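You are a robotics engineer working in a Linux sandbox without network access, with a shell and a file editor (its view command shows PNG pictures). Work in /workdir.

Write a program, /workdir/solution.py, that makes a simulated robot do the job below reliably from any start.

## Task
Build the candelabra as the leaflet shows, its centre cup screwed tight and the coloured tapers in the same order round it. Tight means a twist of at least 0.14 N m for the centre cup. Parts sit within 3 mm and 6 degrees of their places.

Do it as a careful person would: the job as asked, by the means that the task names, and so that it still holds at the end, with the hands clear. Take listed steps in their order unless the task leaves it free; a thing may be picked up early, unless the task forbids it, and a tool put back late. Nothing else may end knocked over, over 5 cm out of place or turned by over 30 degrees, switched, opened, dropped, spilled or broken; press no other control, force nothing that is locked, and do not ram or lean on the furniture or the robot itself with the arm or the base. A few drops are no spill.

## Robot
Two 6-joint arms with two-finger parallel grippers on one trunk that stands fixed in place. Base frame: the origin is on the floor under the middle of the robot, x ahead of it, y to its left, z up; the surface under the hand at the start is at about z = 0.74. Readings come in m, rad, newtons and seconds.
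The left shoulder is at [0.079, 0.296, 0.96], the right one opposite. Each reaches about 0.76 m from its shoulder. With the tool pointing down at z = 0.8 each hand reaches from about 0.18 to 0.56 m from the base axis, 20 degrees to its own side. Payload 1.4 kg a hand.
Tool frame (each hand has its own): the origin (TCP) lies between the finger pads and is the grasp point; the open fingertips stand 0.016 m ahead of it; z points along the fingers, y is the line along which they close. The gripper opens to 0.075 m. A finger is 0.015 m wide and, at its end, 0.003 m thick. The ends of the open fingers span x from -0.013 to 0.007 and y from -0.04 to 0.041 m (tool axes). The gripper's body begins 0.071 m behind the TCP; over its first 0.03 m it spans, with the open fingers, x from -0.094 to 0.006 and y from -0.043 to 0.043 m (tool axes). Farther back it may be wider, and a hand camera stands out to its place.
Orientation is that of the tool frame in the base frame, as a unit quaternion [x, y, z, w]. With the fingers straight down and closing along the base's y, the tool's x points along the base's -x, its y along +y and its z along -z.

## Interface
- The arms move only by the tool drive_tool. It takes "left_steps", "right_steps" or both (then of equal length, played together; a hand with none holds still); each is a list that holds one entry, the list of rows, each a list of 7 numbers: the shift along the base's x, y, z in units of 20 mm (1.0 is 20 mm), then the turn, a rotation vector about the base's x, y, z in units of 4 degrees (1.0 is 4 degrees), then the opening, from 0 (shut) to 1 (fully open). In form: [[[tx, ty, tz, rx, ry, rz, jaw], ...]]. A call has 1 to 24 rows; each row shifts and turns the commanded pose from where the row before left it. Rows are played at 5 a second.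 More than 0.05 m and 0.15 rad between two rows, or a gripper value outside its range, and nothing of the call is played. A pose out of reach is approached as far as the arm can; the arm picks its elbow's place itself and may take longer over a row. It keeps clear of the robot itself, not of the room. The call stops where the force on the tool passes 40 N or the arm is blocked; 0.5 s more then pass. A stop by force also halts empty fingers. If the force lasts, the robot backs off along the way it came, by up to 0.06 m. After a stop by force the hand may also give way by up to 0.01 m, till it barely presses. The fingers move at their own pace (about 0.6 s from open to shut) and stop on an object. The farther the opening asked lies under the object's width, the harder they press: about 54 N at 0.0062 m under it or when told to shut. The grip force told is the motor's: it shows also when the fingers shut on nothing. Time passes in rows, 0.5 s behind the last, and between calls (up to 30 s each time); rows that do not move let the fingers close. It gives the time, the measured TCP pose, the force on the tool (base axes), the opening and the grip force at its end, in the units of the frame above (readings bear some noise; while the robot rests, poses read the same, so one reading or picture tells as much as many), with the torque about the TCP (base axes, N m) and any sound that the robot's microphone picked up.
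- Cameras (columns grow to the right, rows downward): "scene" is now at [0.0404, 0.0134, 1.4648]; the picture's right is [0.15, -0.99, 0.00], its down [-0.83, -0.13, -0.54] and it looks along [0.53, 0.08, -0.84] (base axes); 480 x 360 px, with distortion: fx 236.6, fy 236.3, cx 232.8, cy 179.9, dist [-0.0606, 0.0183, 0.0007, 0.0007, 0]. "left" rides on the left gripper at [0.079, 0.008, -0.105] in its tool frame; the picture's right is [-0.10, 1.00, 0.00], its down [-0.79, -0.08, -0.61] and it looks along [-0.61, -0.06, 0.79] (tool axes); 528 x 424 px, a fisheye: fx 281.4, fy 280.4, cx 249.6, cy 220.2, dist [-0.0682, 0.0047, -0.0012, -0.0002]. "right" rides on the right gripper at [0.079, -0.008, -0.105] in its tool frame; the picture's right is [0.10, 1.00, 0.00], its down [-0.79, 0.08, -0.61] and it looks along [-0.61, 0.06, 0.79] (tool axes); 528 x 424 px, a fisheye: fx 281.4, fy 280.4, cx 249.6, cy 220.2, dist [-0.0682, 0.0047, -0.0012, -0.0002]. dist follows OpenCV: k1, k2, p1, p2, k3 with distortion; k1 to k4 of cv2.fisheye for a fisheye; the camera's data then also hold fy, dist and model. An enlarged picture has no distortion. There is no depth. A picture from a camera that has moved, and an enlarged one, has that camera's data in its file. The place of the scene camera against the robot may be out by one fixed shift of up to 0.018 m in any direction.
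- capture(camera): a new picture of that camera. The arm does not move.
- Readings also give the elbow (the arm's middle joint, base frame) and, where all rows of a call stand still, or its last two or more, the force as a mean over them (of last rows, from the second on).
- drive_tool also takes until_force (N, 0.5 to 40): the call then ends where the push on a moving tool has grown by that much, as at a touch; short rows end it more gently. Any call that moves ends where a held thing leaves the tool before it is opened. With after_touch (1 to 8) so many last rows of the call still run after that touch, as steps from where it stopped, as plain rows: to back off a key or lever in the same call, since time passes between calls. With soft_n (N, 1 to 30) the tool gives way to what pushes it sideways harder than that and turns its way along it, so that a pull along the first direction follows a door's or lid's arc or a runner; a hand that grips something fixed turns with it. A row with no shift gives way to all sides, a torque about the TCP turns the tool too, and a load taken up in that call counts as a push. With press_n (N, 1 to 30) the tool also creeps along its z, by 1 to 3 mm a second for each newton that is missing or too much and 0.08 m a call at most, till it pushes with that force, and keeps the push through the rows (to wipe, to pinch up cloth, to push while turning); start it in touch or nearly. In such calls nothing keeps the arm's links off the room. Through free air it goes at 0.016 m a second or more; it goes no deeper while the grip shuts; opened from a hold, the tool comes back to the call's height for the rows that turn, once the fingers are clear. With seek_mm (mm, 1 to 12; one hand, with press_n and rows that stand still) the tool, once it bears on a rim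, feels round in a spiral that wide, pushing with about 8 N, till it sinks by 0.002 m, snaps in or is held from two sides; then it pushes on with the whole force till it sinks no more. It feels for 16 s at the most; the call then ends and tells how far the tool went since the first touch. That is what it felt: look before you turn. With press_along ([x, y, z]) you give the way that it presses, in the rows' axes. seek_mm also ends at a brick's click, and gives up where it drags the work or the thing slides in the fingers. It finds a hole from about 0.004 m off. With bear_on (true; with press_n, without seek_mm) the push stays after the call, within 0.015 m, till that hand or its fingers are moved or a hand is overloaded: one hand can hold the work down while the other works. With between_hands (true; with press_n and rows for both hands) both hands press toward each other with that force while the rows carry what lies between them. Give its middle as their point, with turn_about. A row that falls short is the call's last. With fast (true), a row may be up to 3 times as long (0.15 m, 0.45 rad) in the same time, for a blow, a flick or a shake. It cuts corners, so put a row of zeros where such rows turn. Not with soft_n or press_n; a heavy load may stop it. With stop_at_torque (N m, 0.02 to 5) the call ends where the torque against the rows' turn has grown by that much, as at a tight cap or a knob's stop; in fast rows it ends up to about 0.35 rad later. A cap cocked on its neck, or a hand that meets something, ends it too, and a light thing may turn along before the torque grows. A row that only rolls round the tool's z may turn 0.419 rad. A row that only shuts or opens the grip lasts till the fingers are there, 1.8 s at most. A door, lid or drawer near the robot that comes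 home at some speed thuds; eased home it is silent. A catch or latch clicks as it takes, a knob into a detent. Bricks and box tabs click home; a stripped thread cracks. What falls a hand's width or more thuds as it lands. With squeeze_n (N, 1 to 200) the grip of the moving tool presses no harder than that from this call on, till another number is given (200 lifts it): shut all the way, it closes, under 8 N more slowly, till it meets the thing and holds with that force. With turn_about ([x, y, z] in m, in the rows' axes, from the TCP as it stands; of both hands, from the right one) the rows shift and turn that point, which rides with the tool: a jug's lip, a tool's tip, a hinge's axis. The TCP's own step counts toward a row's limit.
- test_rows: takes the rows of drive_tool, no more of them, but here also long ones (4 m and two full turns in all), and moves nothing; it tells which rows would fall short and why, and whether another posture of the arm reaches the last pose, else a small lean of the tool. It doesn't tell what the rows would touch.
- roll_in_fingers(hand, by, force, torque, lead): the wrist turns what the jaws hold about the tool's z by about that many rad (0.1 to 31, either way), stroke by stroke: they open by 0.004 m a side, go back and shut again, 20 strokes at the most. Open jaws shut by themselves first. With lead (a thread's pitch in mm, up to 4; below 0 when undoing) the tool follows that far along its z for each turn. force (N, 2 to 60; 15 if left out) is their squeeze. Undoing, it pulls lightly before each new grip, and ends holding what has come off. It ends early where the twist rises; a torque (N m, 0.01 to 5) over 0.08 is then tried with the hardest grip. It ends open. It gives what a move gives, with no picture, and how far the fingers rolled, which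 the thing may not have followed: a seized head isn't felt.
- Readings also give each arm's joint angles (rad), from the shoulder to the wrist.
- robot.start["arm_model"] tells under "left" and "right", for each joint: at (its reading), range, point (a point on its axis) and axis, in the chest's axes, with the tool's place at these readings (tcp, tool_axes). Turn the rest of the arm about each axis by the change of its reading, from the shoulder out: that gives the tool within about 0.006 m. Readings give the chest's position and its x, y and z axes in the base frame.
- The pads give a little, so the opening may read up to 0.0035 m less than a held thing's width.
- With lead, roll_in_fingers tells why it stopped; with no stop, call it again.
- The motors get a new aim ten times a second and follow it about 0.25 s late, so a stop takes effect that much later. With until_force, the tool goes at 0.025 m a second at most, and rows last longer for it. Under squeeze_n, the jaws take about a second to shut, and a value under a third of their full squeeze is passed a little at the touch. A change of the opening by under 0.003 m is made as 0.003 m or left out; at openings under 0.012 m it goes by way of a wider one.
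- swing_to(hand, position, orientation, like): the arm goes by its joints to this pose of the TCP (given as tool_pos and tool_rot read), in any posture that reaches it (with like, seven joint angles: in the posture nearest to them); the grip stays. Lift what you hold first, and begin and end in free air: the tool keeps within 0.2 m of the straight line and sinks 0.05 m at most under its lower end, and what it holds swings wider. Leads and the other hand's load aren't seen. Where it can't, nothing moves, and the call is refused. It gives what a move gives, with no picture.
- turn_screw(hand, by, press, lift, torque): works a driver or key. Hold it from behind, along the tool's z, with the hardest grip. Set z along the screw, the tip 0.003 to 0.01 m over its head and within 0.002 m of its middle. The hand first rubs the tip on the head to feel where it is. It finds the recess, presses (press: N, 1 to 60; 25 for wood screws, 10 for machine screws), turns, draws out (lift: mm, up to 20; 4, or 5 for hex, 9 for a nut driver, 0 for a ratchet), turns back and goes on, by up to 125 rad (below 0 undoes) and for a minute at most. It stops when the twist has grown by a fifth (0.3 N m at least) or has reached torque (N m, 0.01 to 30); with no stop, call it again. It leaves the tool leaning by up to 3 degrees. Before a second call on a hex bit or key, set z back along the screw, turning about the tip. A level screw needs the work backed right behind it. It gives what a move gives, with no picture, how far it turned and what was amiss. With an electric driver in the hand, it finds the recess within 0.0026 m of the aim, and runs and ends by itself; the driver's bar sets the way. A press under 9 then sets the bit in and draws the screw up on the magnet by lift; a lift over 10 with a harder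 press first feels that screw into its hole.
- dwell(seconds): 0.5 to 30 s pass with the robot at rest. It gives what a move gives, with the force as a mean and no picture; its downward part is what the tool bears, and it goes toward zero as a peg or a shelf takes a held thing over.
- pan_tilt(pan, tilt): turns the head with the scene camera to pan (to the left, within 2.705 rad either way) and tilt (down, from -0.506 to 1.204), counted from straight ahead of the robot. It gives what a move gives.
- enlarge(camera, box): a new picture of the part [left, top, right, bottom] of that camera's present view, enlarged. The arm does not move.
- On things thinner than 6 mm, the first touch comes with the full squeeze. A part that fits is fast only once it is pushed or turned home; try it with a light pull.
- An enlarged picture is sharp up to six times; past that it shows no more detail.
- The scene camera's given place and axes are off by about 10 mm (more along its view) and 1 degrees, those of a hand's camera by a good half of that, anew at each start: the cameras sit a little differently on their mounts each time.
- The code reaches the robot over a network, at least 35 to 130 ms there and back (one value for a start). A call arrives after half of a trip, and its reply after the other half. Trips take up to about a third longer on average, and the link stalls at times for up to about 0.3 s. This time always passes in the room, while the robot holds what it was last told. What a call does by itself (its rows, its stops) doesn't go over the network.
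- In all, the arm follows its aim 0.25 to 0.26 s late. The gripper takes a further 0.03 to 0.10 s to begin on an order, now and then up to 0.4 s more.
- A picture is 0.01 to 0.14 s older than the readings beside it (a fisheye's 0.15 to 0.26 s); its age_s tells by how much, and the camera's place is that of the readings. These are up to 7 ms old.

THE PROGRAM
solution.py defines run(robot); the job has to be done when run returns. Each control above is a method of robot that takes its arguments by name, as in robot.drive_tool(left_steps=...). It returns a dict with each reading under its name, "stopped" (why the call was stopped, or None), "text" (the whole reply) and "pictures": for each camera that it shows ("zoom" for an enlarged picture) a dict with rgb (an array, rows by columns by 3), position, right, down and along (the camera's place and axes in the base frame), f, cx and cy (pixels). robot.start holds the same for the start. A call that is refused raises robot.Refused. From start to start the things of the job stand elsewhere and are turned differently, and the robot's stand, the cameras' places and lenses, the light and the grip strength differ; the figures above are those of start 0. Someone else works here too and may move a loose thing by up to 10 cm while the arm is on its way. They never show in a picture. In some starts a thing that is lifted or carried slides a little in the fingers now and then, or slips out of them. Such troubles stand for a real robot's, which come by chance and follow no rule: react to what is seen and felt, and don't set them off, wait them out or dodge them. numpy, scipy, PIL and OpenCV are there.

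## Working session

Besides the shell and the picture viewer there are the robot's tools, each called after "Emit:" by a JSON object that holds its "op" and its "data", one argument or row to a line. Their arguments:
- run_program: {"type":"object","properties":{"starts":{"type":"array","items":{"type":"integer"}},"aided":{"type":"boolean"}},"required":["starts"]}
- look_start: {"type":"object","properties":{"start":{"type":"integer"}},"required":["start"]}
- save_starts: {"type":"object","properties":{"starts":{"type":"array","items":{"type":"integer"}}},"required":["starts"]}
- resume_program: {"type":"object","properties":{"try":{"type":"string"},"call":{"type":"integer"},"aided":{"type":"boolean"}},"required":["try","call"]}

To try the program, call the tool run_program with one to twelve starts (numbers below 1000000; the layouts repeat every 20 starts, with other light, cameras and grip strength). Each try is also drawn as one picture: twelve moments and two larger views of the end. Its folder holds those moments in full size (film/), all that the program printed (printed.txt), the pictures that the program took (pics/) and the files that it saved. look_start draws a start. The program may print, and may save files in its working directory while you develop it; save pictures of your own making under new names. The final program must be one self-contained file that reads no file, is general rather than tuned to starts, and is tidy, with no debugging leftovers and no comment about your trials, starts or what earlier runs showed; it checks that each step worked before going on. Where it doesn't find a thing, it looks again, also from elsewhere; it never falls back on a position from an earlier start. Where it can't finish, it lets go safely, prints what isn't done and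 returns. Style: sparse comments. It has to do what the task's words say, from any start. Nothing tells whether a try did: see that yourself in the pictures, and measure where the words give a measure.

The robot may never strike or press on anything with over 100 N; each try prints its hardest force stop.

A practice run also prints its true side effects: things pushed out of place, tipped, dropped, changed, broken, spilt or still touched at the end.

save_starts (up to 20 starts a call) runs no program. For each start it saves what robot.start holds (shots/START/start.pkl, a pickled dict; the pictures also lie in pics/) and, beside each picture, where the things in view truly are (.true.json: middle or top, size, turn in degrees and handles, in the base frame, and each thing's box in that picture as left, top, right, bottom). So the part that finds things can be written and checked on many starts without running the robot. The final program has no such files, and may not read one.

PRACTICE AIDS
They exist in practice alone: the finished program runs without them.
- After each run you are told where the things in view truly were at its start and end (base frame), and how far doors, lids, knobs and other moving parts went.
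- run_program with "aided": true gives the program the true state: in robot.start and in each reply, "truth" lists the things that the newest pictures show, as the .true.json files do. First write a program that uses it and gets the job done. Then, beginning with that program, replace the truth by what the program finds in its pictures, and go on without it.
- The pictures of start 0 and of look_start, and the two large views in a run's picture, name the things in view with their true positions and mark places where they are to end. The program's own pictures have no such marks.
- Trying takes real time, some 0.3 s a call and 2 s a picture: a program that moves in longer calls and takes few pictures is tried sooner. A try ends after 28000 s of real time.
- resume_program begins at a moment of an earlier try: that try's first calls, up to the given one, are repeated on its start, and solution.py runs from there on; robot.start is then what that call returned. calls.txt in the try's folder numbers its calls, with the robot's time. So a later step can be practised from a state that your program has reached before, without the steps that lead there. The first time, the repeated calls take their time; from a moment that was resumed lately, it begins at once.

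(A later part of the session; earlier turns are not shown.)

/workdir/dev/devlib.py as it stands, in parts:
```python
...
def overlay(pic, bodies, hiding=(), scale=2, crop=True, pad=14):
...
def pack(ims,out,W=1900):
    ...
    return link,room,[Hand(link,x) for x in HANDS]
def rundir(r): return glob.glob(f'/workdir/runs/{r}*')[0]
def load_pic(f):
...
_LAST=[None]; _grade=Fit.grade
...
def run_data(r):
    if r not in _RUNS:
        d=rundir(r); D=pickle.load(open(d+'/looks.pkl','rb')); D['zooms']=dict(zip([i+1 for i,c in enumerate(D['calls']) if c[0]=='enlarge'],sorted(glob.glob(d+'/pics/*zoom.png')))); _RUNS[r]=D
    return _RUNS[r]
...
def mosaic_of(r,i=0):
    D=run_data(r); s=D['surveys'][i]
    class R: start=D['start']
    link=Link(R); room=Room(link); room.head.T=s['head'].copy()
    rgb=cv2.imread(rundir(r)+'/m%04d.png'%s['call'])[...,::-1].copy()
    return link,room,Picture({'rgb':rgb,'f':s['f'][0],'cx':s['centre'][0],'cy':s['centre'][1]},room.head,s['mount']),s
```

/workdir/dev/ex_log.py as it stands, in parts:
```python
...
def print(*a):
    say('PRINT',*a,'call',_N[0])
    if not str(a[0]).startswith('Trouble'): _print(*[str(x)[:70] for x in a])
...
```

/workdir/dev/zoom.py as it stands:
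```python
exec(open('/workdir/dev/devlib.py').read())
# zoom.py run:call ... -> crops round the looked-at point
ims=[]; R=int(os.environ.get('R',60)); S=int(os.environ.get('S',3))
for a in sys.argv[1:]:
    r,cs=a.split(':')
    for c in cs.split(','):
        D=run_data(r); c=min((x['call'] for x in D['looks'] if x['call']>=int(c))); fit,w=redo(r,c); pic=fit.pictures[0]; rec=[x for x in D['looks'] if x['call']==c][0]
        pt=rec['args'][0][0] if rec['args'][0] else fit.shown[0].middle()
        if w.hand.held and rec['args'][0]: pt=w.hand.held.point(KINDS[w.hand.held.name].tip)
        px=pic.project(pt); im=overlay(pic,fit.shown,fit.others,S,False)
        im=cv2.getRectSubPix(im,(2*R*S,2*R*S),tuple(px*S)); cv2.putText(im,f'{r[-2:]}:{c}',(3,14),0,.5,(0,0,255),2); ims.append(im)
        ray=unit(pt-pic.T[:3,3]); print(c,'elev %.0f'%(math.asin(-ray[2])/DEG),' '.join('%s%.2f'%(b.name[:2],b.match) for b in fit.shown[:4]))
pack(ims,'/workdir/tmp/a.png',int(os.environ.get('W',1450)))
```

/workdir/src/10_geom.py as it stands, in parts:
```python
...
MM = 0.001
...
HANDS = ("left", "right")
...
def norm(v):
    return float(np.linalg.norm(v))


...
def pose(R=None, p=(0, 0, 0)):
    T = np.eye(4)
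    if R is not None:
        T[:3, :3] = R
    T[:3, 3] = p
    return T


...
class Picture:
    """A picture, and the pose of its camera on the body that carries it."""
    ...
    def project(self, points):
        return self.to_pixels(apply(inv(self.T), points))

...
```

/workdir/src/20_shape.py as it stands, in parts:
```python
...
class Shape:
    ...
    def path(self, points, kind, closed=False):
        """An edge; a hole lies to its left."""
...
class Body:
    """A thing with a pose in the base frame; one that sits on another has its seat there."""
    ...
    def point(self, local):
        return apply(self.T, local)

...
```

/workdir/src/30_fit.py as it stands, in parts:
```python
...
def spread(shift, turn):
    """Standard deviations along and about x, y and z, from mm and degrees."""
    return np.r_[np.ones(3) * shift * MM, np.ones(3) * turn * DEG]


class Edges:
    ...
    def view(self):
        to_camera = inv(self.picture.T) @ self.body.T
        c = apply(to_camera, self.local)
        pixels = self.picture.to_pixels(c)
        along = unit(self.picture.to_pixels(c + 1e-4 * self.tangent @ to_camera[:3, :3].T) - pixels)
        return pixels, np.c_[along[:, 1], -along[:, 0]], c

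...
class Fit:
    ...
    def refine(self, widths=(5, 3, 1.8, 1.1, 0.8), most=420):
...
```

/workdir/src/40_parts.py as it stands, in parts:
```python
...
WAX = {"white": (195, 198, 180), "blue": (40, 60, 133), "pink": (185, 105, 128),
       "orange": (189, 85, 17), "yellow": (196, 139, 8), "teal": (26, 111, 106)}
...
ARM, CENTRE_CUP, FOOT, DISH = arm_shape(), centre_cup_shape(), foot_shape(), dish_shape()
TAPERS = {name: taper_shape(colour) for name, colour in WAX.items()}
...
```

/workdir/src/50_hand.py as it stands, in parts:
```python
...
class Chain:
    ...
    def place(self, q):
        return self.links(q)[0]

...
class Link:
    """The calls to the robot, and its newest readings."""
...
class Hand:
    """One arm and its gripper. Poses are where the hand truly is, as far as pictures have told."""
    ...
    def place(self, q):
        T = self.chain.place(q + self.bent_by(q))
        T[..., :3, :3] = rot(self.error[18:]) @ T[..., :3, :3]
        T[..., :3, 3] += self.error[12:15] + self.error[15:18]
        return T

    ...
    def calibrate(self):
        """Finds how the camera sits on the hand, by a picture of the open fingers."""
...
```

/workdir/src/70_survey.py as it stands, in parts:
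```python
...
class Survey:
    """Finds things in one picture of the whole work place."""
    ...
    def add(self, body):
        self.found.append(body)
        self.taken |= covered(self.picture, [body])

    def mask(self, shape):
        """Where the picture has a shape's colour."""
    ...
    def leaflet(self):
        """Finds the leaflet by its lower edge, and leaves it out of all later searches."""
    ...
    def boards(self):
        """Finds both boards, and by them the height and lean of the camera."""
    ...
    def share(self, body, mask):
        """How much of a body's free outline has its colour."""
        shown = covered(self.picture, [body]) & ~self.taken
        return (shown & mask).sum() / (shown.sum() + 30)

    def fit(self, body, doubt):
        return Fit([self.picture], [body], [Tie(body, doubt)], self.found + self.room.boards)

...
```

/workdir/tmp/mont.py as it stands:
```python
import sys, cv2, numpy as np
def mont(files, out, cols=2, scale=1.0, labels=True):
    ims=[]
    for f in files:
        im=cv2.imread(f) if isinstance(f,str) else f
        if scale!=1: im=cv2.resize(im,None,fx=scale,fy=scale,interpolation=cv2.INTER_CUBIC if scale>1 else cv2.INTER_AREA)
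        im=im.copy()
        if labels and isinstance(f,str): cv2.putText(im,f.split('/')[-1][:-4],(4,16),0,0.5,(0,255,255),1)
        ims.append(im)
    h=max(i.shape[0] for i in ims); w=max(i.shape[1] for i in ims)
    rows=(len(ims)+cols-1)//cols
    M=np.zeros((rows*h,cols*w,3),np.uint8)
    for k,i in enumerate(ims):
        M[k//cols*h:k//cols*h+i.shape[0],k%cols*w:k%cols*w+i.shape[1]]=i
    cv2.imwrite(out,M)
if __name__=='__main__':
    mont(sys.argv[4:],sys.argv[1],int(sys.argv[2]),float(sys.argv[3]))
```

View /workdir/tmp/a.png

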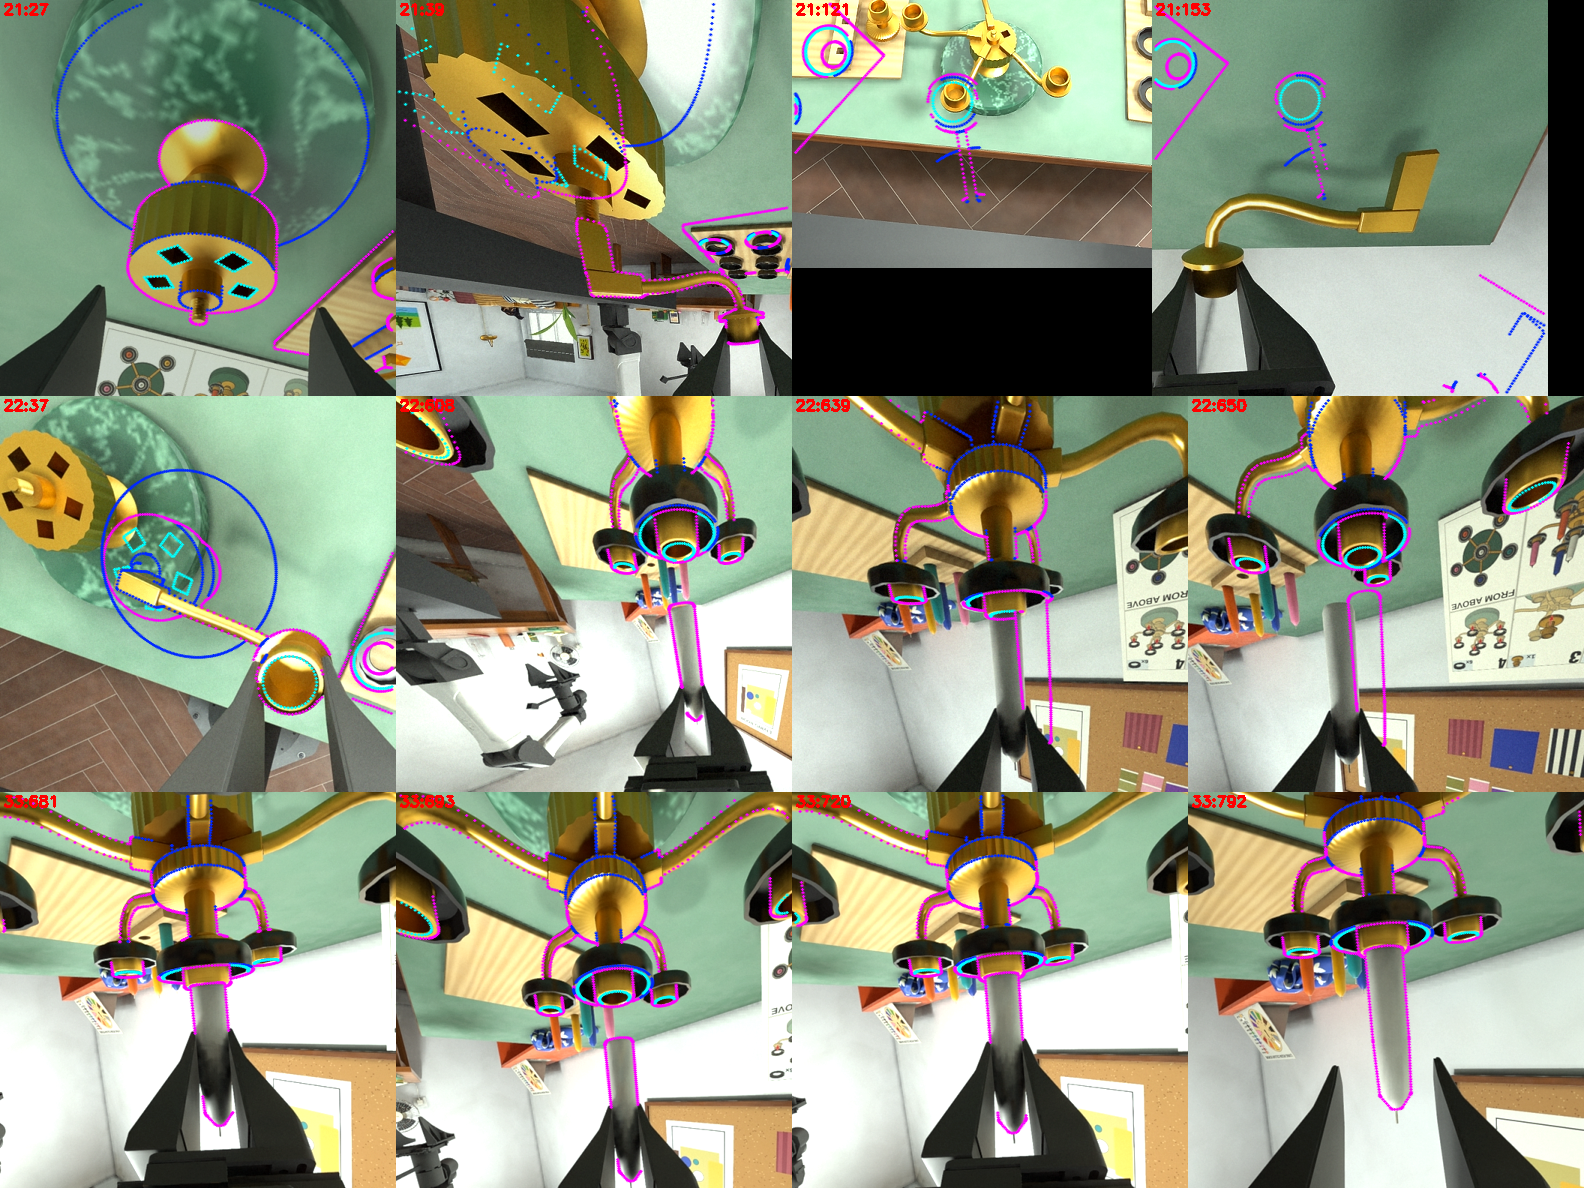

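```bash
cd /workdir && sed -i "s|sorted(glob.glob(d+'/pics/\*zoom.png'))|sorted(glob.glob(d+'/pics/*zoom.png'),key=lambda f:int(os.path.basename(f).split('_')[0]))|" dev/devlib.py && python3 - <<'E'
import cv2,glob,numpy as np
ims=[]
for r in ('23','29','36','34'):
    f=sorted(glob.glob(f'runs/016_start{r}/o*.jpg'))[-1]; im=cv2.imread(f); print(f,im.shape)
    h,w=im.shape[:2]; im=im[int(h*.2):,:int(w*.85)]; im=cv2.resize(im,(950,int(950*im.shape[0]/im.shape[1])),interpolation=cv2.INTER_AREA); ims.append(im)
H=max(i.shape[0] for i in ims); ims=[np.pad(i,((0,H-i.shape[0]),(0,0),(0,0))) for i in ims]
cv2.imwrite('tmp/a.png',np.vstack([np.hstack(ims[:2]),np.hstack(ims[2:])]))
E
```

```text
runs/016_start23/o0614.jpg (570, 1356, 3)
runs/016_start29/o0735.jpg (566, 1332, 3)
runs/016_start36/o0463.jpg (580, 1352, 3)
runs/016_start34/o0497.jpg (592, 1377, 3)
```

View /workdir/tmp/a.png

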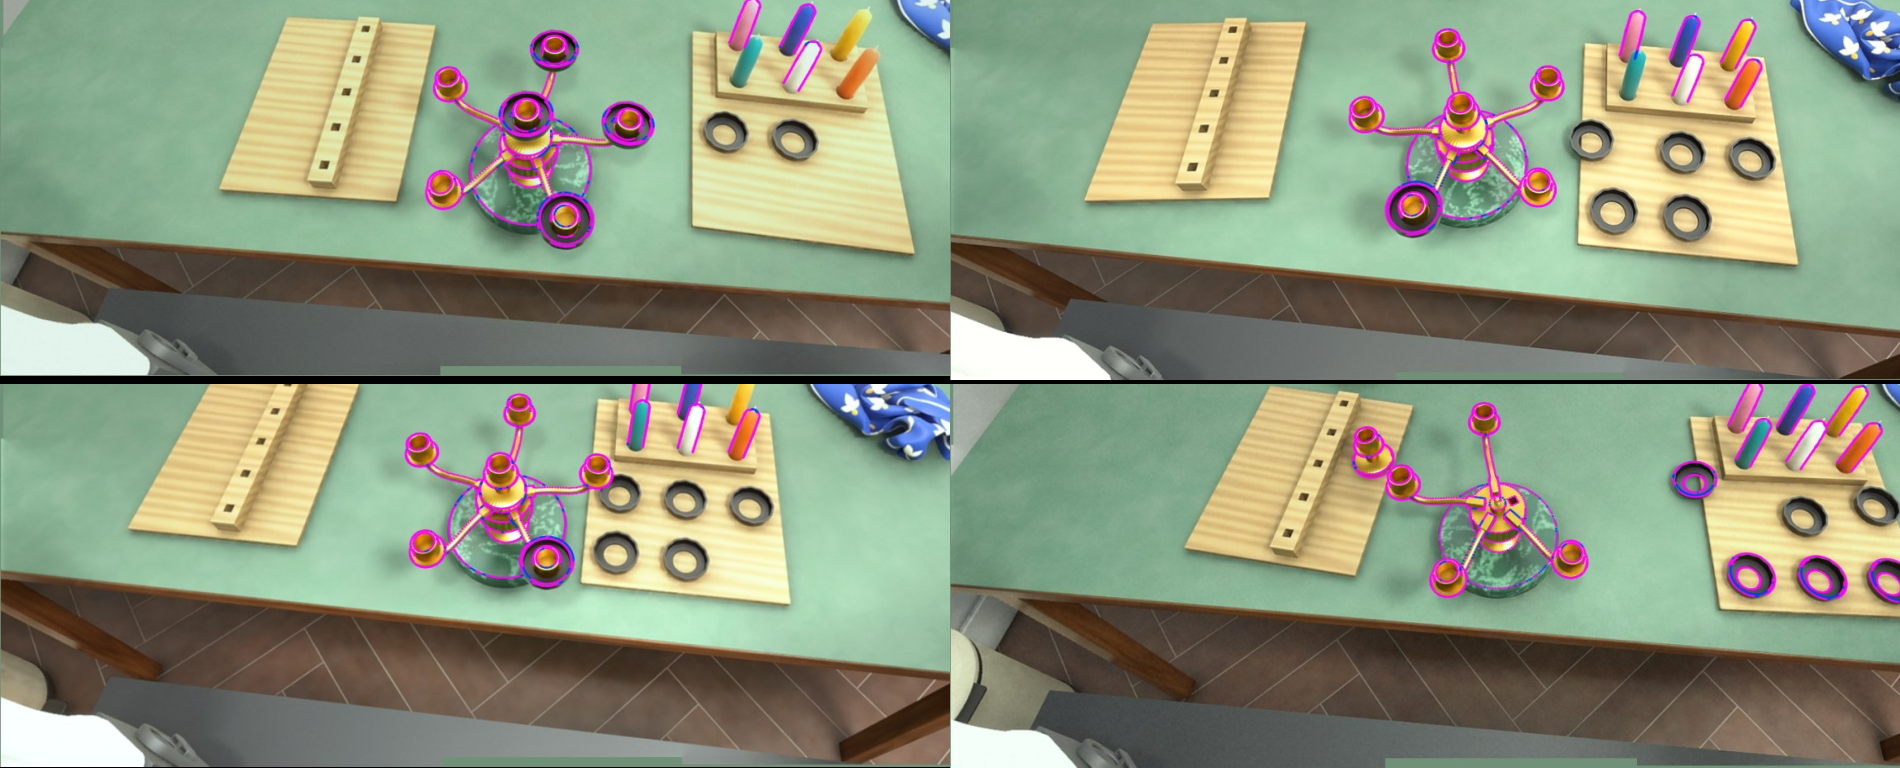

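```bash
cd /workdir && cat > tmp/c1.py <<'E'
exec(open('/workdir/dev/devlib.py').read())
names=[os.path.basename(d) for d in sorted(glob.glob('runs/01[0-9]_*')) if os.path.exists(d+'/looks.pkl')]
seen=set(); ims=[]
for r in names:
    k=r.split('start')[1]
    if k in seen: continue
    try: link,room,pic,s=mosaic_of(r+'/' ,0)
    except Exception as e: continue
    seen.add(k)
    sv=Survey(room,pic)
    try: sv.boards()
    except Failed: print(r,'no boards'); continue
    tray=room.boards[1]; out=[]
    for x,y in itertools.product((54.3,114.3),(-68,0,68)):
        p=pic.project(tray.point(np.array([x,y,65])*MM)); c=cv2.getRectSubPix(sv.rgb,(7,15),tuple(p)).mean((0,1)); out.append('%3d,%3d,%3d'%tuple(c))
    print(k.rjust(3),'gain',np.round(link.gains['scene'],2),' | '.join(out))
    c=pic.project(tray.point(np.array([0,0,20])*MM)); ims.append(cv2.getRectSubPix(np.ascontiguousarray(pic.rgb[...,::-1]),(340,320),tuple(c)))
pack(ims,'tmp/a.png',1400)
E
python3 tmp/c1.py
```

```text
Traceback (most recent call last):
  File "/workdir/tmp/c1.py", line 18, in <module>
    pack(ims,'tmp/a.png',1400)
    ~~~~^^^^^^^^^^^^^^^^^^^^^^
  File "<string>", line 37, in pack
  File "<string>", line 37, in <genexpr>
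ValueError: max() iterable argument is empty
```

View /workdir/tmp/a.png

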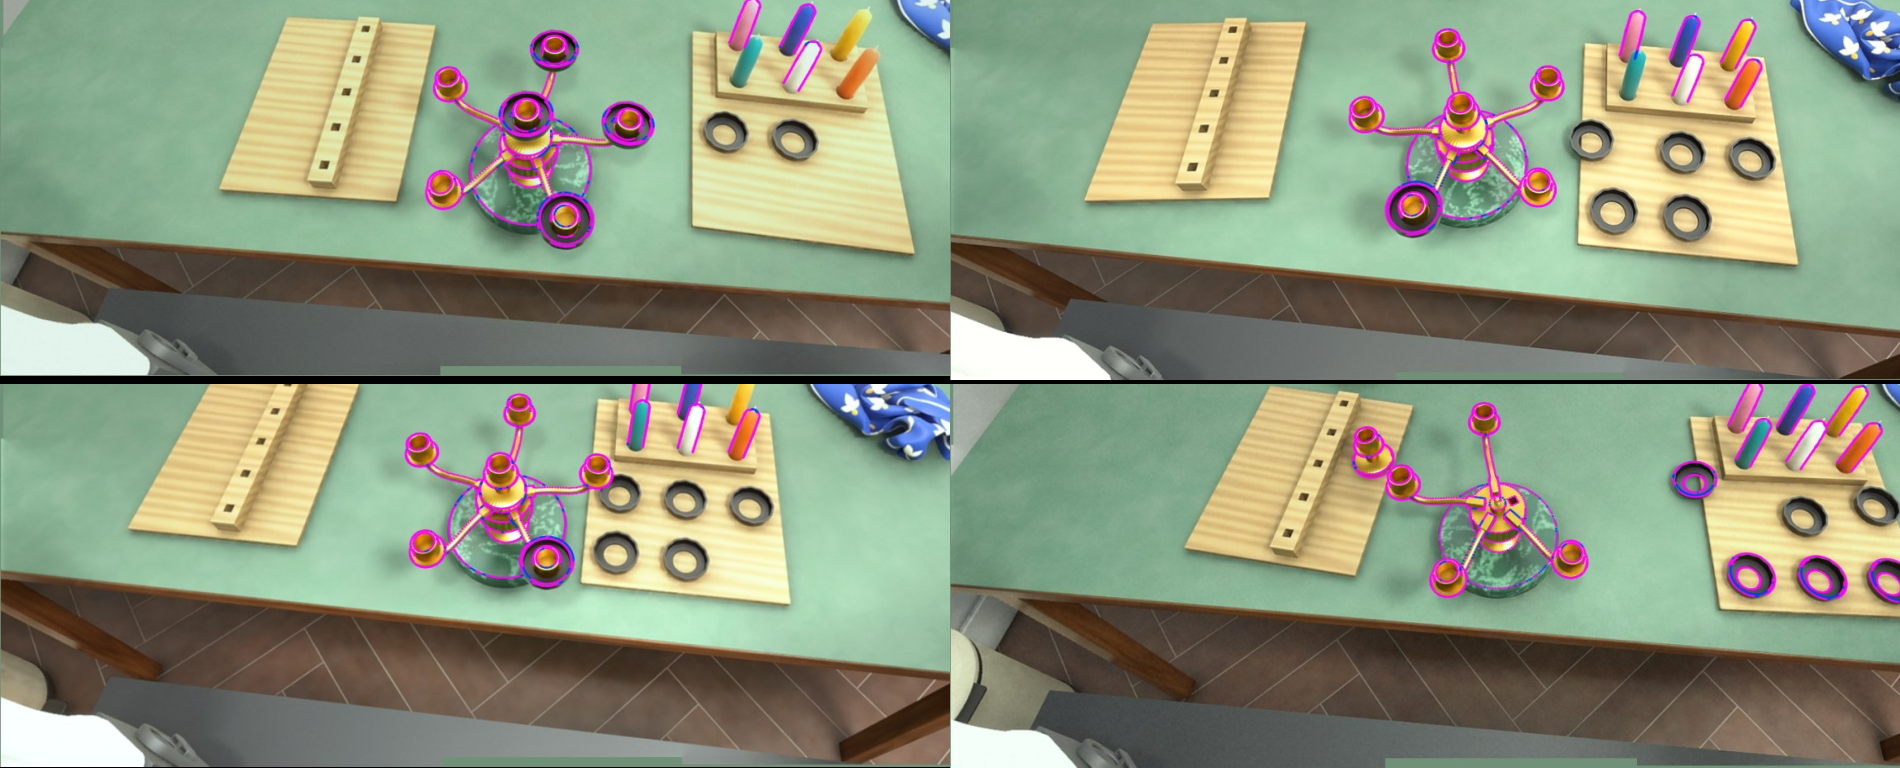

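```bash
cd /workdir && sed -i "s|def rundir(r): return glob.glob(f'/workdir/runs/{r}\*')\[0\]|def rundir(r): return sorted(glob.glob(f'/workdir/runs/{r}*'),key=len)[0]|" dev/devlib.py && sed -i "s|r+'/' ,0|r,0|" tmp/c1.py && python3 tmp/c1.py
```

```text
 20 gain [0.95 0.98 0.93] 234,113, 29 | 235,241,219 |  50,145,137 | 236,175, 18 |  60, 83,163 | 225,137,158
 21 gain [0.88 0.93 0.89] 207, 97, 23 | 214,219,194 |  39,129,121 | 207,155, 13 |  51, 70,141 | 204,123,140
 23 gain [0.97 1.04 1.02] 219,111, 34 | 221,232,211 |  47,140,131 | 219,172, 28 |  58, 77,151 | 215,136,153
  6 gain [1.02 1.06 1.  ] 211,100, 24 | 214,219,197 |  42,126,119 | 214,154, 13 |  53, 70,139 | 200,118,136
 22 gain [1.09 1.13 1.05] 223,107, 28 | 227,231,207 |  42,137,129 | 221,166, 18 |  53, 74,151 | 219,132,151
 29 gain [0.98 0.99 0.94] 226,105, 25 | 234,236,213 |  48,138,130 | 224,164, 13 |  54, 73,147 | 219,128,147
016_start33 no boards
 34 gain [0.91 0.96 0.93] 205, 96, 21 | 212,216,191 |  43,127,118 | 204,154, 12 |  48, 66,132 | 203,120,138
 36 gain [1.01 1.1  1.12] 230,109, 23 | 231,238,218 |  43,137,132 | 245,179, 33 |  61, 82,165 | 222,139,164
```

```bash
cd /workdir && cat > tmp/c2.py <<'E'
exec(open('/workdir/dev/devlib.py').read())
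ims=[]
for r in ('016_start23','016_start29','016_start36','016_start34'):
    link,room,pic,s=mosaic_of(r,0)
    sv=Survey(room,pic); sv.boards(); card=sv.leaflet()
    tray=room.boards[1]; print(r,[round(b.match,2) for b in room.boards])
    for x,y in itertools.product((54.3,114.3),(-68,0,68)):
        seat = pose(None, np.array([x, y, 8]) * MM)
        tapers = [Body(name, TAPERS[name], tray.T @ seat, spread(1, 2), tray, seat) for name in WAX]
        shares = [sv.share(t, sv.mask(t.shape)) for t in tapers]; t=tapers[int(np.argmax(shares))]
        sv.fit(t, spread(np.array([0.7, 0.7, 0.3]), 1.5)).refine((3, 2, 1)); print('  ',t.name,'%.2f %.2f'%(max(shares),t.match),end='')
    print()
    c=pic.project(tray.point(np.array([0,0,20])*MM)); im=pic.rgb[...,::-1].copy()
    m=im.copy(); m[sv.mask(DISH)]=(255,0,255); m[~sv.table]//=2
    ims+=[cv2.getRectSubPix(np.ascontiguousarray(i),(340,320),tuple(c)) for i in (m,)]
    for x,y in itertools.product((-90,-20),(-80,0,80)):
        pass
pack(ims,'tmp/a.png',1400)
E
python3 tmp/c2.py
```

```text
016_start23 [np.float64(0.72), np.float64(0.72)]
   orange 0.36 0.77   white 0.84 0.68   teal 0.45 0.86   yellow 0.34 0.75   blue 0.47 0.87   pink 0.71 0.84
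016_start29 [np.float64(0.72), np.float64(0.75)]
   orange 0.61 0.85   white 0.82 0.79   teal 0.45 0.86   yellow 0.56 0.82   blue 0.48 0.85   pink 0.77 0.80
016_start36 [np.float64(0.72), np.float64(0.78)]
   orange 0.55 0.81   white 0.84 0.81   teal 0.51 0.86   yellow 0.38 0.76   blue 0.47 0.75   pink 0.60 0.76
016_start34 [np.float64(0.71), np.float64(0.71)]
   orange 0.63 0.86   white 0.84 0.80   teal 0.49 0.87   yellow 0.56 0.84   blue 0.53 0.87   pink 0.84 0.85
```

View /workdir/tmp/a.png

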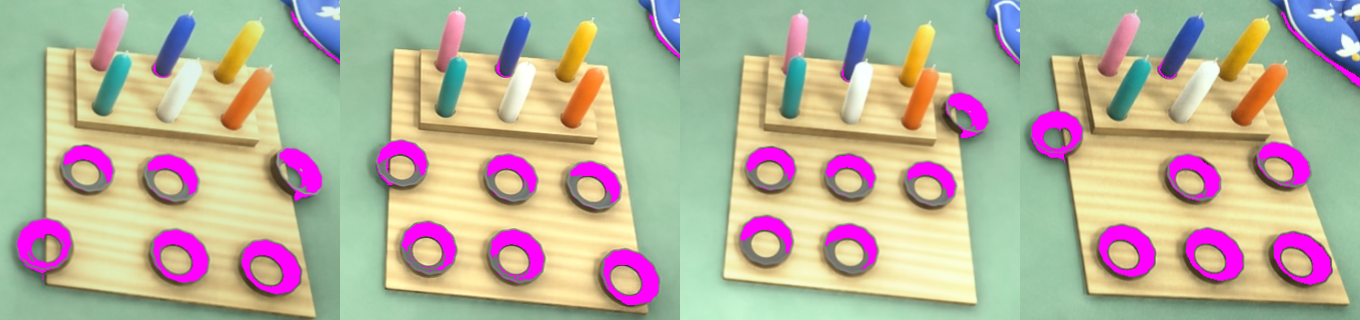

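```bash
cd /workdir && grep -E "lower|wiggle|above|LOOK" runs/016_start34/log.txt | sed -n 5,28p | cut -c1-170; R=70 S=2 W=1700 python3 dev/zoom.py 016_start34:40,45,49,55,63,66,100,108,175,240 016_start21:115,121,153 016_start29:245,250,255,266,323
```

```text
LOOK #28 ok arm moved [-0.7 -0.5 1.6] [1.0 -0.1 0.6] ar0.61/305 bo0.65/149 ar0.83/123 ar0.48/6 ar0.00/0 0.4s
LOOK #33 ok arm moved [-1.4 0.4 -0.5] [-0.6 -0.5 0.9] held [-1.4 0.4 -0.5] [-0.6 -0.5 0.9] ar0.64/268 bo0.61/159 ar0.85/147 ar0.57/33 ar0.60/33 0.4s
LOOK #35 ok foot moved [-1.4 -4.6 1.9] [0.6 0.1 -0.4] held [-0.0 0.0 0.7] [0.6 0.7 -0.3] fo0.71/249 ar0.86/258 bo0.00/0 bo0.81/375 di0.79/141 0.5s
   above True [-0.0 0.1 -0.0] fo0.70/27 ar0.78/121
LOOK #40 ok foot moved [-1.0 -0.2 -0.2] [-0.1 0.0 -0.1] held [-0.2 0.4 0.5] [1.0 1.1 -0.2] fo0.72/273 ar0.83/387 bo0.00/0 bo0.78/278 di0.80/144 0.9s
   lower to 24.0: [-0.2 0.7 21.9] [-1.0 0.2 -0.2]
   above True [0.1 -0.1 0.1] fo0.64/31 ar0.76/123
LOOK #43 ok foot moved [0.5 0.0 -0.3] [0.1 0.0 -0.0] held [-1.4 1.8 2.3] [2.1 0.5 1.0] fo0.71/272 ar0.81/386 bo0.00/0 bo0.79/280 di0.80/143 0.9s
   lower to 13.0: [-0.2 7.0 21.0] [-0.6 0.5 -2.3]
   above True [-0.0 0.0 0.0] fo0.37/37 ar0.71/118
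LOOK #47 ok foot moved [-0.4 -0.9 0.4] [-0.2 -0.0 -0.2] held [0.4 -0.5 -0.6] [-0.8 -0.9 0.0] fo0.67/278 ar0.81/378 bo0.00/0 bo0.78/274 di0.80/147 0.9s
   wiggle to 14.0: [-0.4 3.8 20.7] [2.3 -0.0 0.4] C
   above True [-0.1 0.1 -0.0] fo0.52/30 ar0.76/123
LOOK #52 ok foot moved [-0.6 0.1 -0.2] [-0.0 0.0 0.0] held [1.0 -1.2 -1.6] [-1.0 0.5 -1.0] fo0.71/285 ar0.82/388 bo0.00/0 bo0.78/282 di0.81/143 0.9s
   lower to 24.0: [0.5 -3.3 22.5] [-0.3 -0.6 1.7]
   above True [-0.1 0.2 -0.0] fo0.49/32 ar0.74/121
LOOK #56 ok foot moved [-0.6 0.3 0.6] [0.2 -0.1 0.2] held [0.3 -0.5 -0.6] [-0.7 -0.2 -0.2] fo0.69/282 ar0.81/385 bo0.00/0 bo0.78/282 di0.79/144 0.9s
   lower to 24.0: [0.4 -1.4 23.7] [-0.1 0.9 1.0]
   above True [-0.2 0.2 -0.0] fo0.63/29 ar0.75/122
LOOK #61 ok foot moved [0.4 1.4 -1.1] [-0.1 -0.0 -0.1] held [0.3 -0.5 -0.6] [-0.5 -0.0 -0.3] fo0.72/269 ar0.82/385 bo0.00/0 bo0.79/281 di0.81/142 0.9s
   lower to 24.0: [2.2 -0.9 23.9] [-0.2 0.3 0.4]
   above True [0.6 -0.6 0.2] fo0.63/34 ar0.72/124
LOOK #64 ok foot moved [0.2 0.2 -0.0] [-0.0 0.1 0.0] held [-1.5 1.9 2.4] [2.2 0.4 1.1] fo0.69/269 ar0.80/384 bo0.00/0 bo0.78/277 di0.80/143 0.8s
   lower to 13.0: [0.2 8.0 20.9] [0.6 0.7 -2.2]
40 elev 7 fo0.72 ar0.83 bo0.00 bo0.78
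47 elev 4 fo0.67 ar0.81 bo0.00 bo0.78
52 elev 6 fo0.71 ar0.82 bo0.00 bo0.78
56 elev 6 fo0.69 ar0.81 bo0.00 bo0.78
64 elev 5 fo0.69 ar0.80 bo0.00 bo0.78
68 elev 4 fo0.69 ar0.80 bo0.00 bo0.78
101 elev 6 fo0.72 ar0.83 bo0.00 bo0.78
109 elev 5 fo0.70 ar0.82 bo0.00 bo0.79
177 elev 5 fo0.70 ar0.83 bo0.00 bo0.78
242 elev 5 fo0.65 ar0.81 bo0.00 bo0.82
117 elev 65 fo0.70 ar0.77 ar0.00 bo0.58
LOST the foot is not where it was expected
121 elev 69 fo0.52 ar0.70 ar0.00 bo0.66
LOST the foot is not where it was expected
153 elev 70 fo0.40 ar0.70 ar0.00 bo0.70
247 elev 62 fo0.70 ar0.68 ar0.67 ar0.79
251 elev 65 fo0.70 ar0.69 ar0.81 ar0.58
LOST the foot is not where it was expected
255 elev 69 fo0.51 ar0.63 ar0.78 ar0.60
LOST the arm is not where it was expected
266 elev 67 fo0.65 ar0.38 ar0.79 ar0.66
LOST the foot is not where it was expected
323 elev 75 fo0.50 ar0.73 ar0.83 ar0.00
```

View /workdir/tmp/a.png

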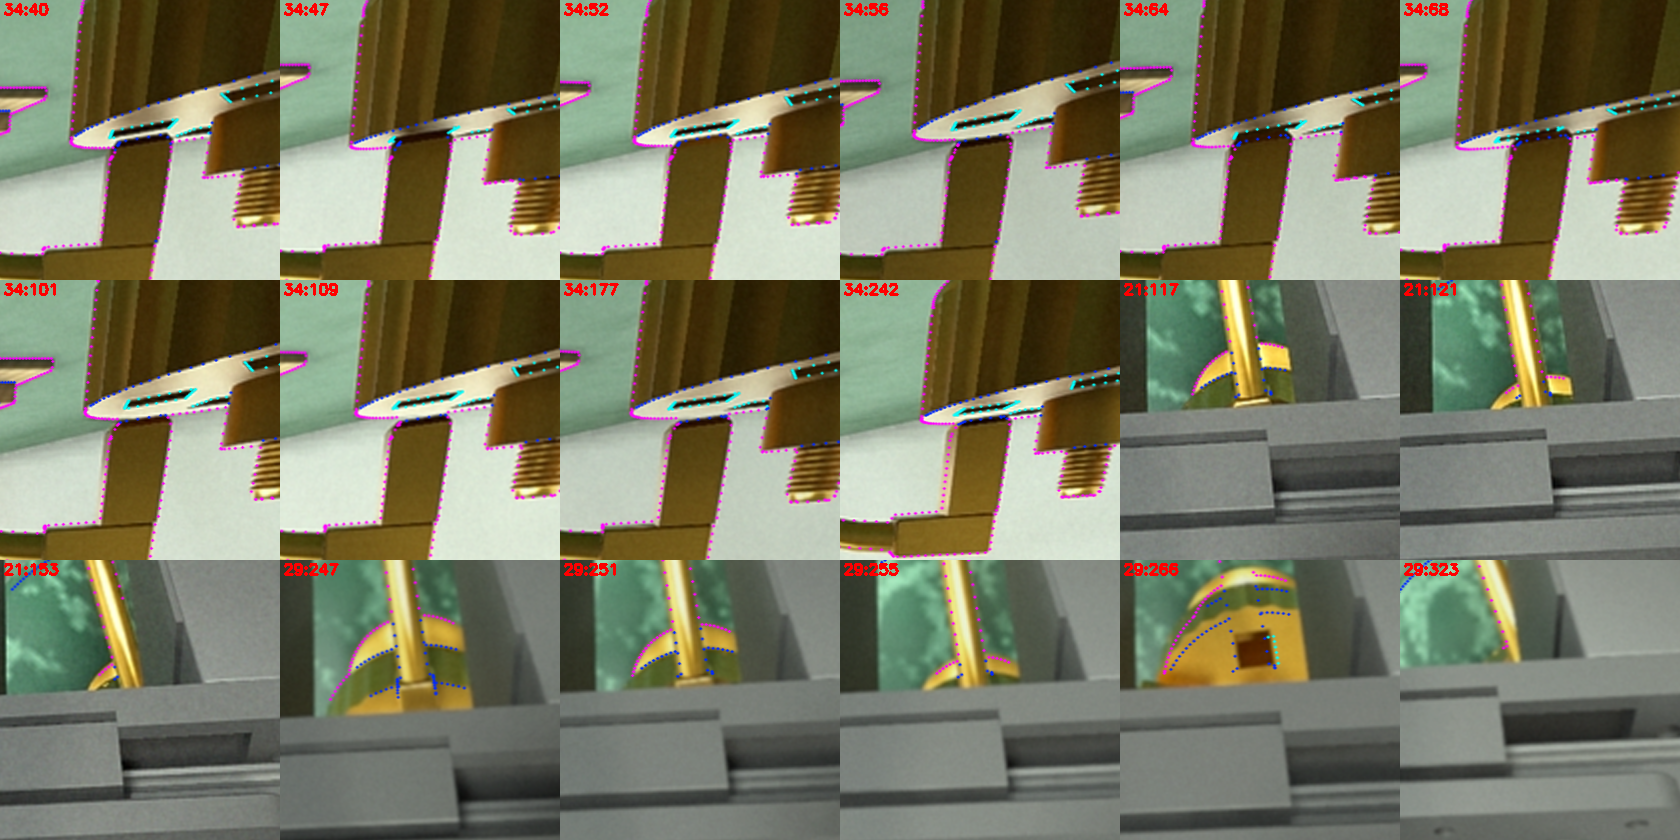

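```bash
cd /workdir && grep -B9 -A3 "stopped in row" runs/016_start29/log.txt | cut -c1-230 | head -16; grep -B6 -A1 "stopped in row\|blocked" runs/016_start21/log.txt | cut -c1-200 | head -10;  grep -B6 "out of reach" runs/016_start33/log.txt | cut -c1-260 | head -8
cat > tmp/c3.py <<'E'
exec(open('/workdir/dev/devlib.py').read())
rows=[]
for d in sorted(glob.glob('runs/016_*')):
    r=os.path.basename(d); D=run_data(r)
    class R: start=D['start']
    link=Link(R); ch={s:Hand(link,s).chain for s in HANDS}
    for s in D['sends']:
        c=ch[s['side']]; a=c.place(s['aims'][-1])[:3,3]; b=c.place(s['q1'])[:3,3]; o=c.place(s['q0'])[:3,3]
        rows.append((norm(a-o)/MM,norm(a-b)/MM,r[-2:],s['call'],(b-a)[2]/MM,s['held']))
A=np.array([r[:2] for r in rows])
for lo,hi in ((0,10),(10,30),(30,80),(80,200),(200,900)):
    m=(A[:,0]>=lo)&(A[:,0]<hi); print(lo,hi,m.sum(),np.percentile(A[m,1],[50,90,99,100]).round(1))
print([(r[2],r[3],round(r[0]),round(r[1]),round(r[4])) for r in rows if r[1]>17][:60])
E
python3 tmp/c3.py
```

```text
LOOK #160 ok arm moved [2.5 0.0 3.6] [1.8 1.4 -0.2] ar0.75/346 bo0.70/244 ar0.69/200 ce0.63/262 0.3s
   #161 drive_tool t=197.8 l n=4 F=[0.0 -0.4 -0.2] w=46.0  
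LOOK #162 ok arm moved [0.8 0.0 -0.5] [-0.6 -0.7 -0.1] ar0.73/343 bo0.69/183 ar0.56/182 ce0.62/118 bo0.00/0 0.4s
   #163 drive_tool t=199.8 l n=5 F=[-0.1 -0.6 1.1] w=46.0  
   #164 drive_tool t=200.9 l n=1 F=[-2.0 -0.5 0.9] w=27.1  
   #165 drive_tool t=202.7 l n=6 F=[0.1 -0.4 -2.3] w=27.1  
LOOK #166 ok arm moved [1.3 -0.4 -3.1] [-0.2 -1.3 0.3] held [1.3 -0.4 -3.1] [-0.2 -1.3 0.3] ar0.70/273 bo0.73/257 ar0.57/184 ce0.53/27 bo0.00/0 0.4s
>> mount arm call 166
   route 3 nodes
   #167 drive_tool t=205.4 l n=24 F=[1.1 1.0 -0.5] w=0.0 stopped in row 5 (left hand): the held thing left the tool; the commanded pose is now the measured one 
PRINT Trouble: the left arm was stopped: stopped in row 5 (left hand): the held thing left the tool; the commanded pose is now the measured one. call 167
   #168 drive_tool t=206.2 l n=1 F=[0.8 0.3 0.8] w=0.0  
   #169 drive_tool t=207.3 l n=1 F=[-1.2 -0.2 -0.1] w=46.0  
   route 1 nodes
--
   #650 drive_tool t=941.8 l n=11 F=[2.0 -1.2 -0.1] w=48.3  
   #1210 drive_tool t=1936.7 l n=2 F=[-0.9 0.1 -0.6] w=46.2  
   #1211 drive_tool t=1938.2 l n=1 F=[-1.2 -0.6 0.6] w=26.6  
   #1212 drive_tool t=1940.0 l n=6 F=[0.5 -0.6 -2.4] w=26.6  
LOOK #1213 ok arm moved [1.6 1.9 -2.5] [2.6 -0.5 1.5] held [1.6 1.9 -2.5] [2.6 -0.5 1.5] ar0.77/282 bo0.69/296 ce0.80/276 ar0.00/0 ar0.00/0 0.4s
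>> lay_down  call 1213
   route 2 nodes
   #1214 drive_tool t=1944.0 l n=14 F=[-0.7 -0.5 1.4] w=0.0 stopped in row 14 (left hand): the held thing left the tool; the commanded pose is now the measured one 
PRINT Trouble: the left arm was stopped: stopped in row 14 (left hand): the held thing left the tool; the commanded pose is now the measured one. call 1214
   #1215 drive_tool t=1944.8 l n=1 F=[0.2 0.1 -0.4] w=0.0  
--
   #391 drive_tool t=562.1 l n=5 F=[-0.7 0.5 -0.7] w=47.7  
   next_move left dish at [0.335 -0.172 0.748] tilt 0 lean 30 -> [0.460 0.104 0.850]
>> take dish  call 391
   route 3 nodes
   #392 drive_tool t=566.9 l n=16 F=[-0.8 2.6 -0.5] w=72.7  
LOOK #393 ok dish moved [-1.2 -5.7 -0.9] [0.6 0.7 -0.2] di0.77/263 bo0.82/236 di0.73/141 di0.81/62 di0.76/94 0.3s
   #394 drive_tool t=568.5 l n=4 F=[-2.8 4.0 -0.7] w=72.7  ["left hand out of reach, approached as far as the arm can: row 3 (row 3: the arm would meet the robot's body; short by 0.007 m and 0.0 rad)"]
LOOK #395 ok dish moved [-0.7 1.2 1.4] [-0.1 0.4 -0.2] di0.76/258 bo0.81/191 di0.76/146 di0.74/35 di0.00/0 0.3s
0 10 1448 [ 3.3  6.9  9.7 12.5]
10 30 259 [ 6.6 11.9 14.7 17.9]
30 80 684 [ 7.3 13.8 31.7 64.5]
80 200 52 [ 7.2 15.7 24.3 25. ]
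200 900 367 [  5.5   9.1  14.9 533.1]
[('20', 31, 42, 18, -17), ('20', 49, 33, 33, -33), ('20', 50, 33, 32, -32), ('20', 51, 33, 33, -33), ('20', 52, 33, 32, -32), ('20', 53, 33, 32, -32), ('20', 54, 33, 64, -29), ('21', 23, 142, 25, 1), ('21', 123, 36, 20, -20), ('21', 267, 44, 18, -17), ('21', 568, 43, 17, -15), ('21', 772, 44, 19, -17), ('21', 867, 41, 22, -22), ('21', 890, 44, 17, -14), ('21', 914, 44, 18, -16), ('21', 1054, 45, 19, -18), ('21', 1121, 44, 18, -15), ('21', 1232, 45, 20, -17), ('21', 1453, 40, 19, -15), ('21', 1500, 36, 19, 15), ('22', 21, 112, 24, 6), ('22', 33, 44, 20, -19), ('22', 406, 45, 18, -17), ('22', 569, 45, 20, -20), ('23', 22, 188, 22, 4), ('23', 63, 43, 18, -16), ('23', 490, 25, 18, 16), ('29', 132, 44, 17, -16), ('29', 167, 566, 533, 93), ('29', 257, 37, 27, -27), ('29', 380, 42, 33, -28), ('33', 41, 42, 17, -16), ('33', 396, 41, 40, 34), ('33', 658, 44, 20, -19), ('34', 20, 131, 22, -1), ('36', 31, 134, 20, -1), ('36', 77, 43, 25, -24), ('36', 79, 479, 20, 19)]
```

```bash
cd /workdir && cat > tmp/c4.py <<'E'
exec(open('/workdir/dev/devlib.py').read())
ims=[]
D=run_data('016_start36')
class R: start=D['start']
link=Link(R); h=Hand(link,'left')
for c in (2,12):
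    data={**D['calls'][c-1][2]['pictures']['zoom'],'rgb':np.clip(cv2.imread(D['zooms'][c])[...,::-1]*link.gains['left'],0,255).astype(np.uint8)}
    h=Hand(link,'left'); h.picture=lambda *a: Picture(data,h.body,h.view.mount)
    try: h.calibrate()
    except Failed as e: print(e)
    f=_LAST[0]; print(f.match, link.gains['left']); ims.append(overlay(f.pictures[0],f.shown,(),1,False))
link,room,pic,s=mosaic_of('016_start33',0); sv=Survey(room,pic)
try: sv.boards()
except Failed as e: print(e,[b.match for b in _LAST[0].shown]); ims.append(cv2.resize(overlay(pic,_LAST[0].shown,(),1,False),None,fx=.6,fy=.6,interpolation=cv2.INTER_AREA))
link,room,pic,s=mosaic_of('016_start34',0); sv=Survey(room,pic); sv.boards(); sv.leaflet(); im=pic.rgb[...,::-1].copy(); im[~sv.table]//=2
ims.append(im[:330,150:900]); print(pic.project(np.array([.671,.319,.76])))
pack(ims,'tmp/a.png',1600)
E
python3 tmp/c4.py
```

```text
the left camera does not show the fingers
0.45591357087935963 [0.8421 0.9295 0.9444]
0.8051236007674282 [0.8421 0.9295 0.9444]
the boards are not in sight [np.float64(0.6911404973274282), np.float64(0.170355517397948)]
[457.5253  78.7133]
```

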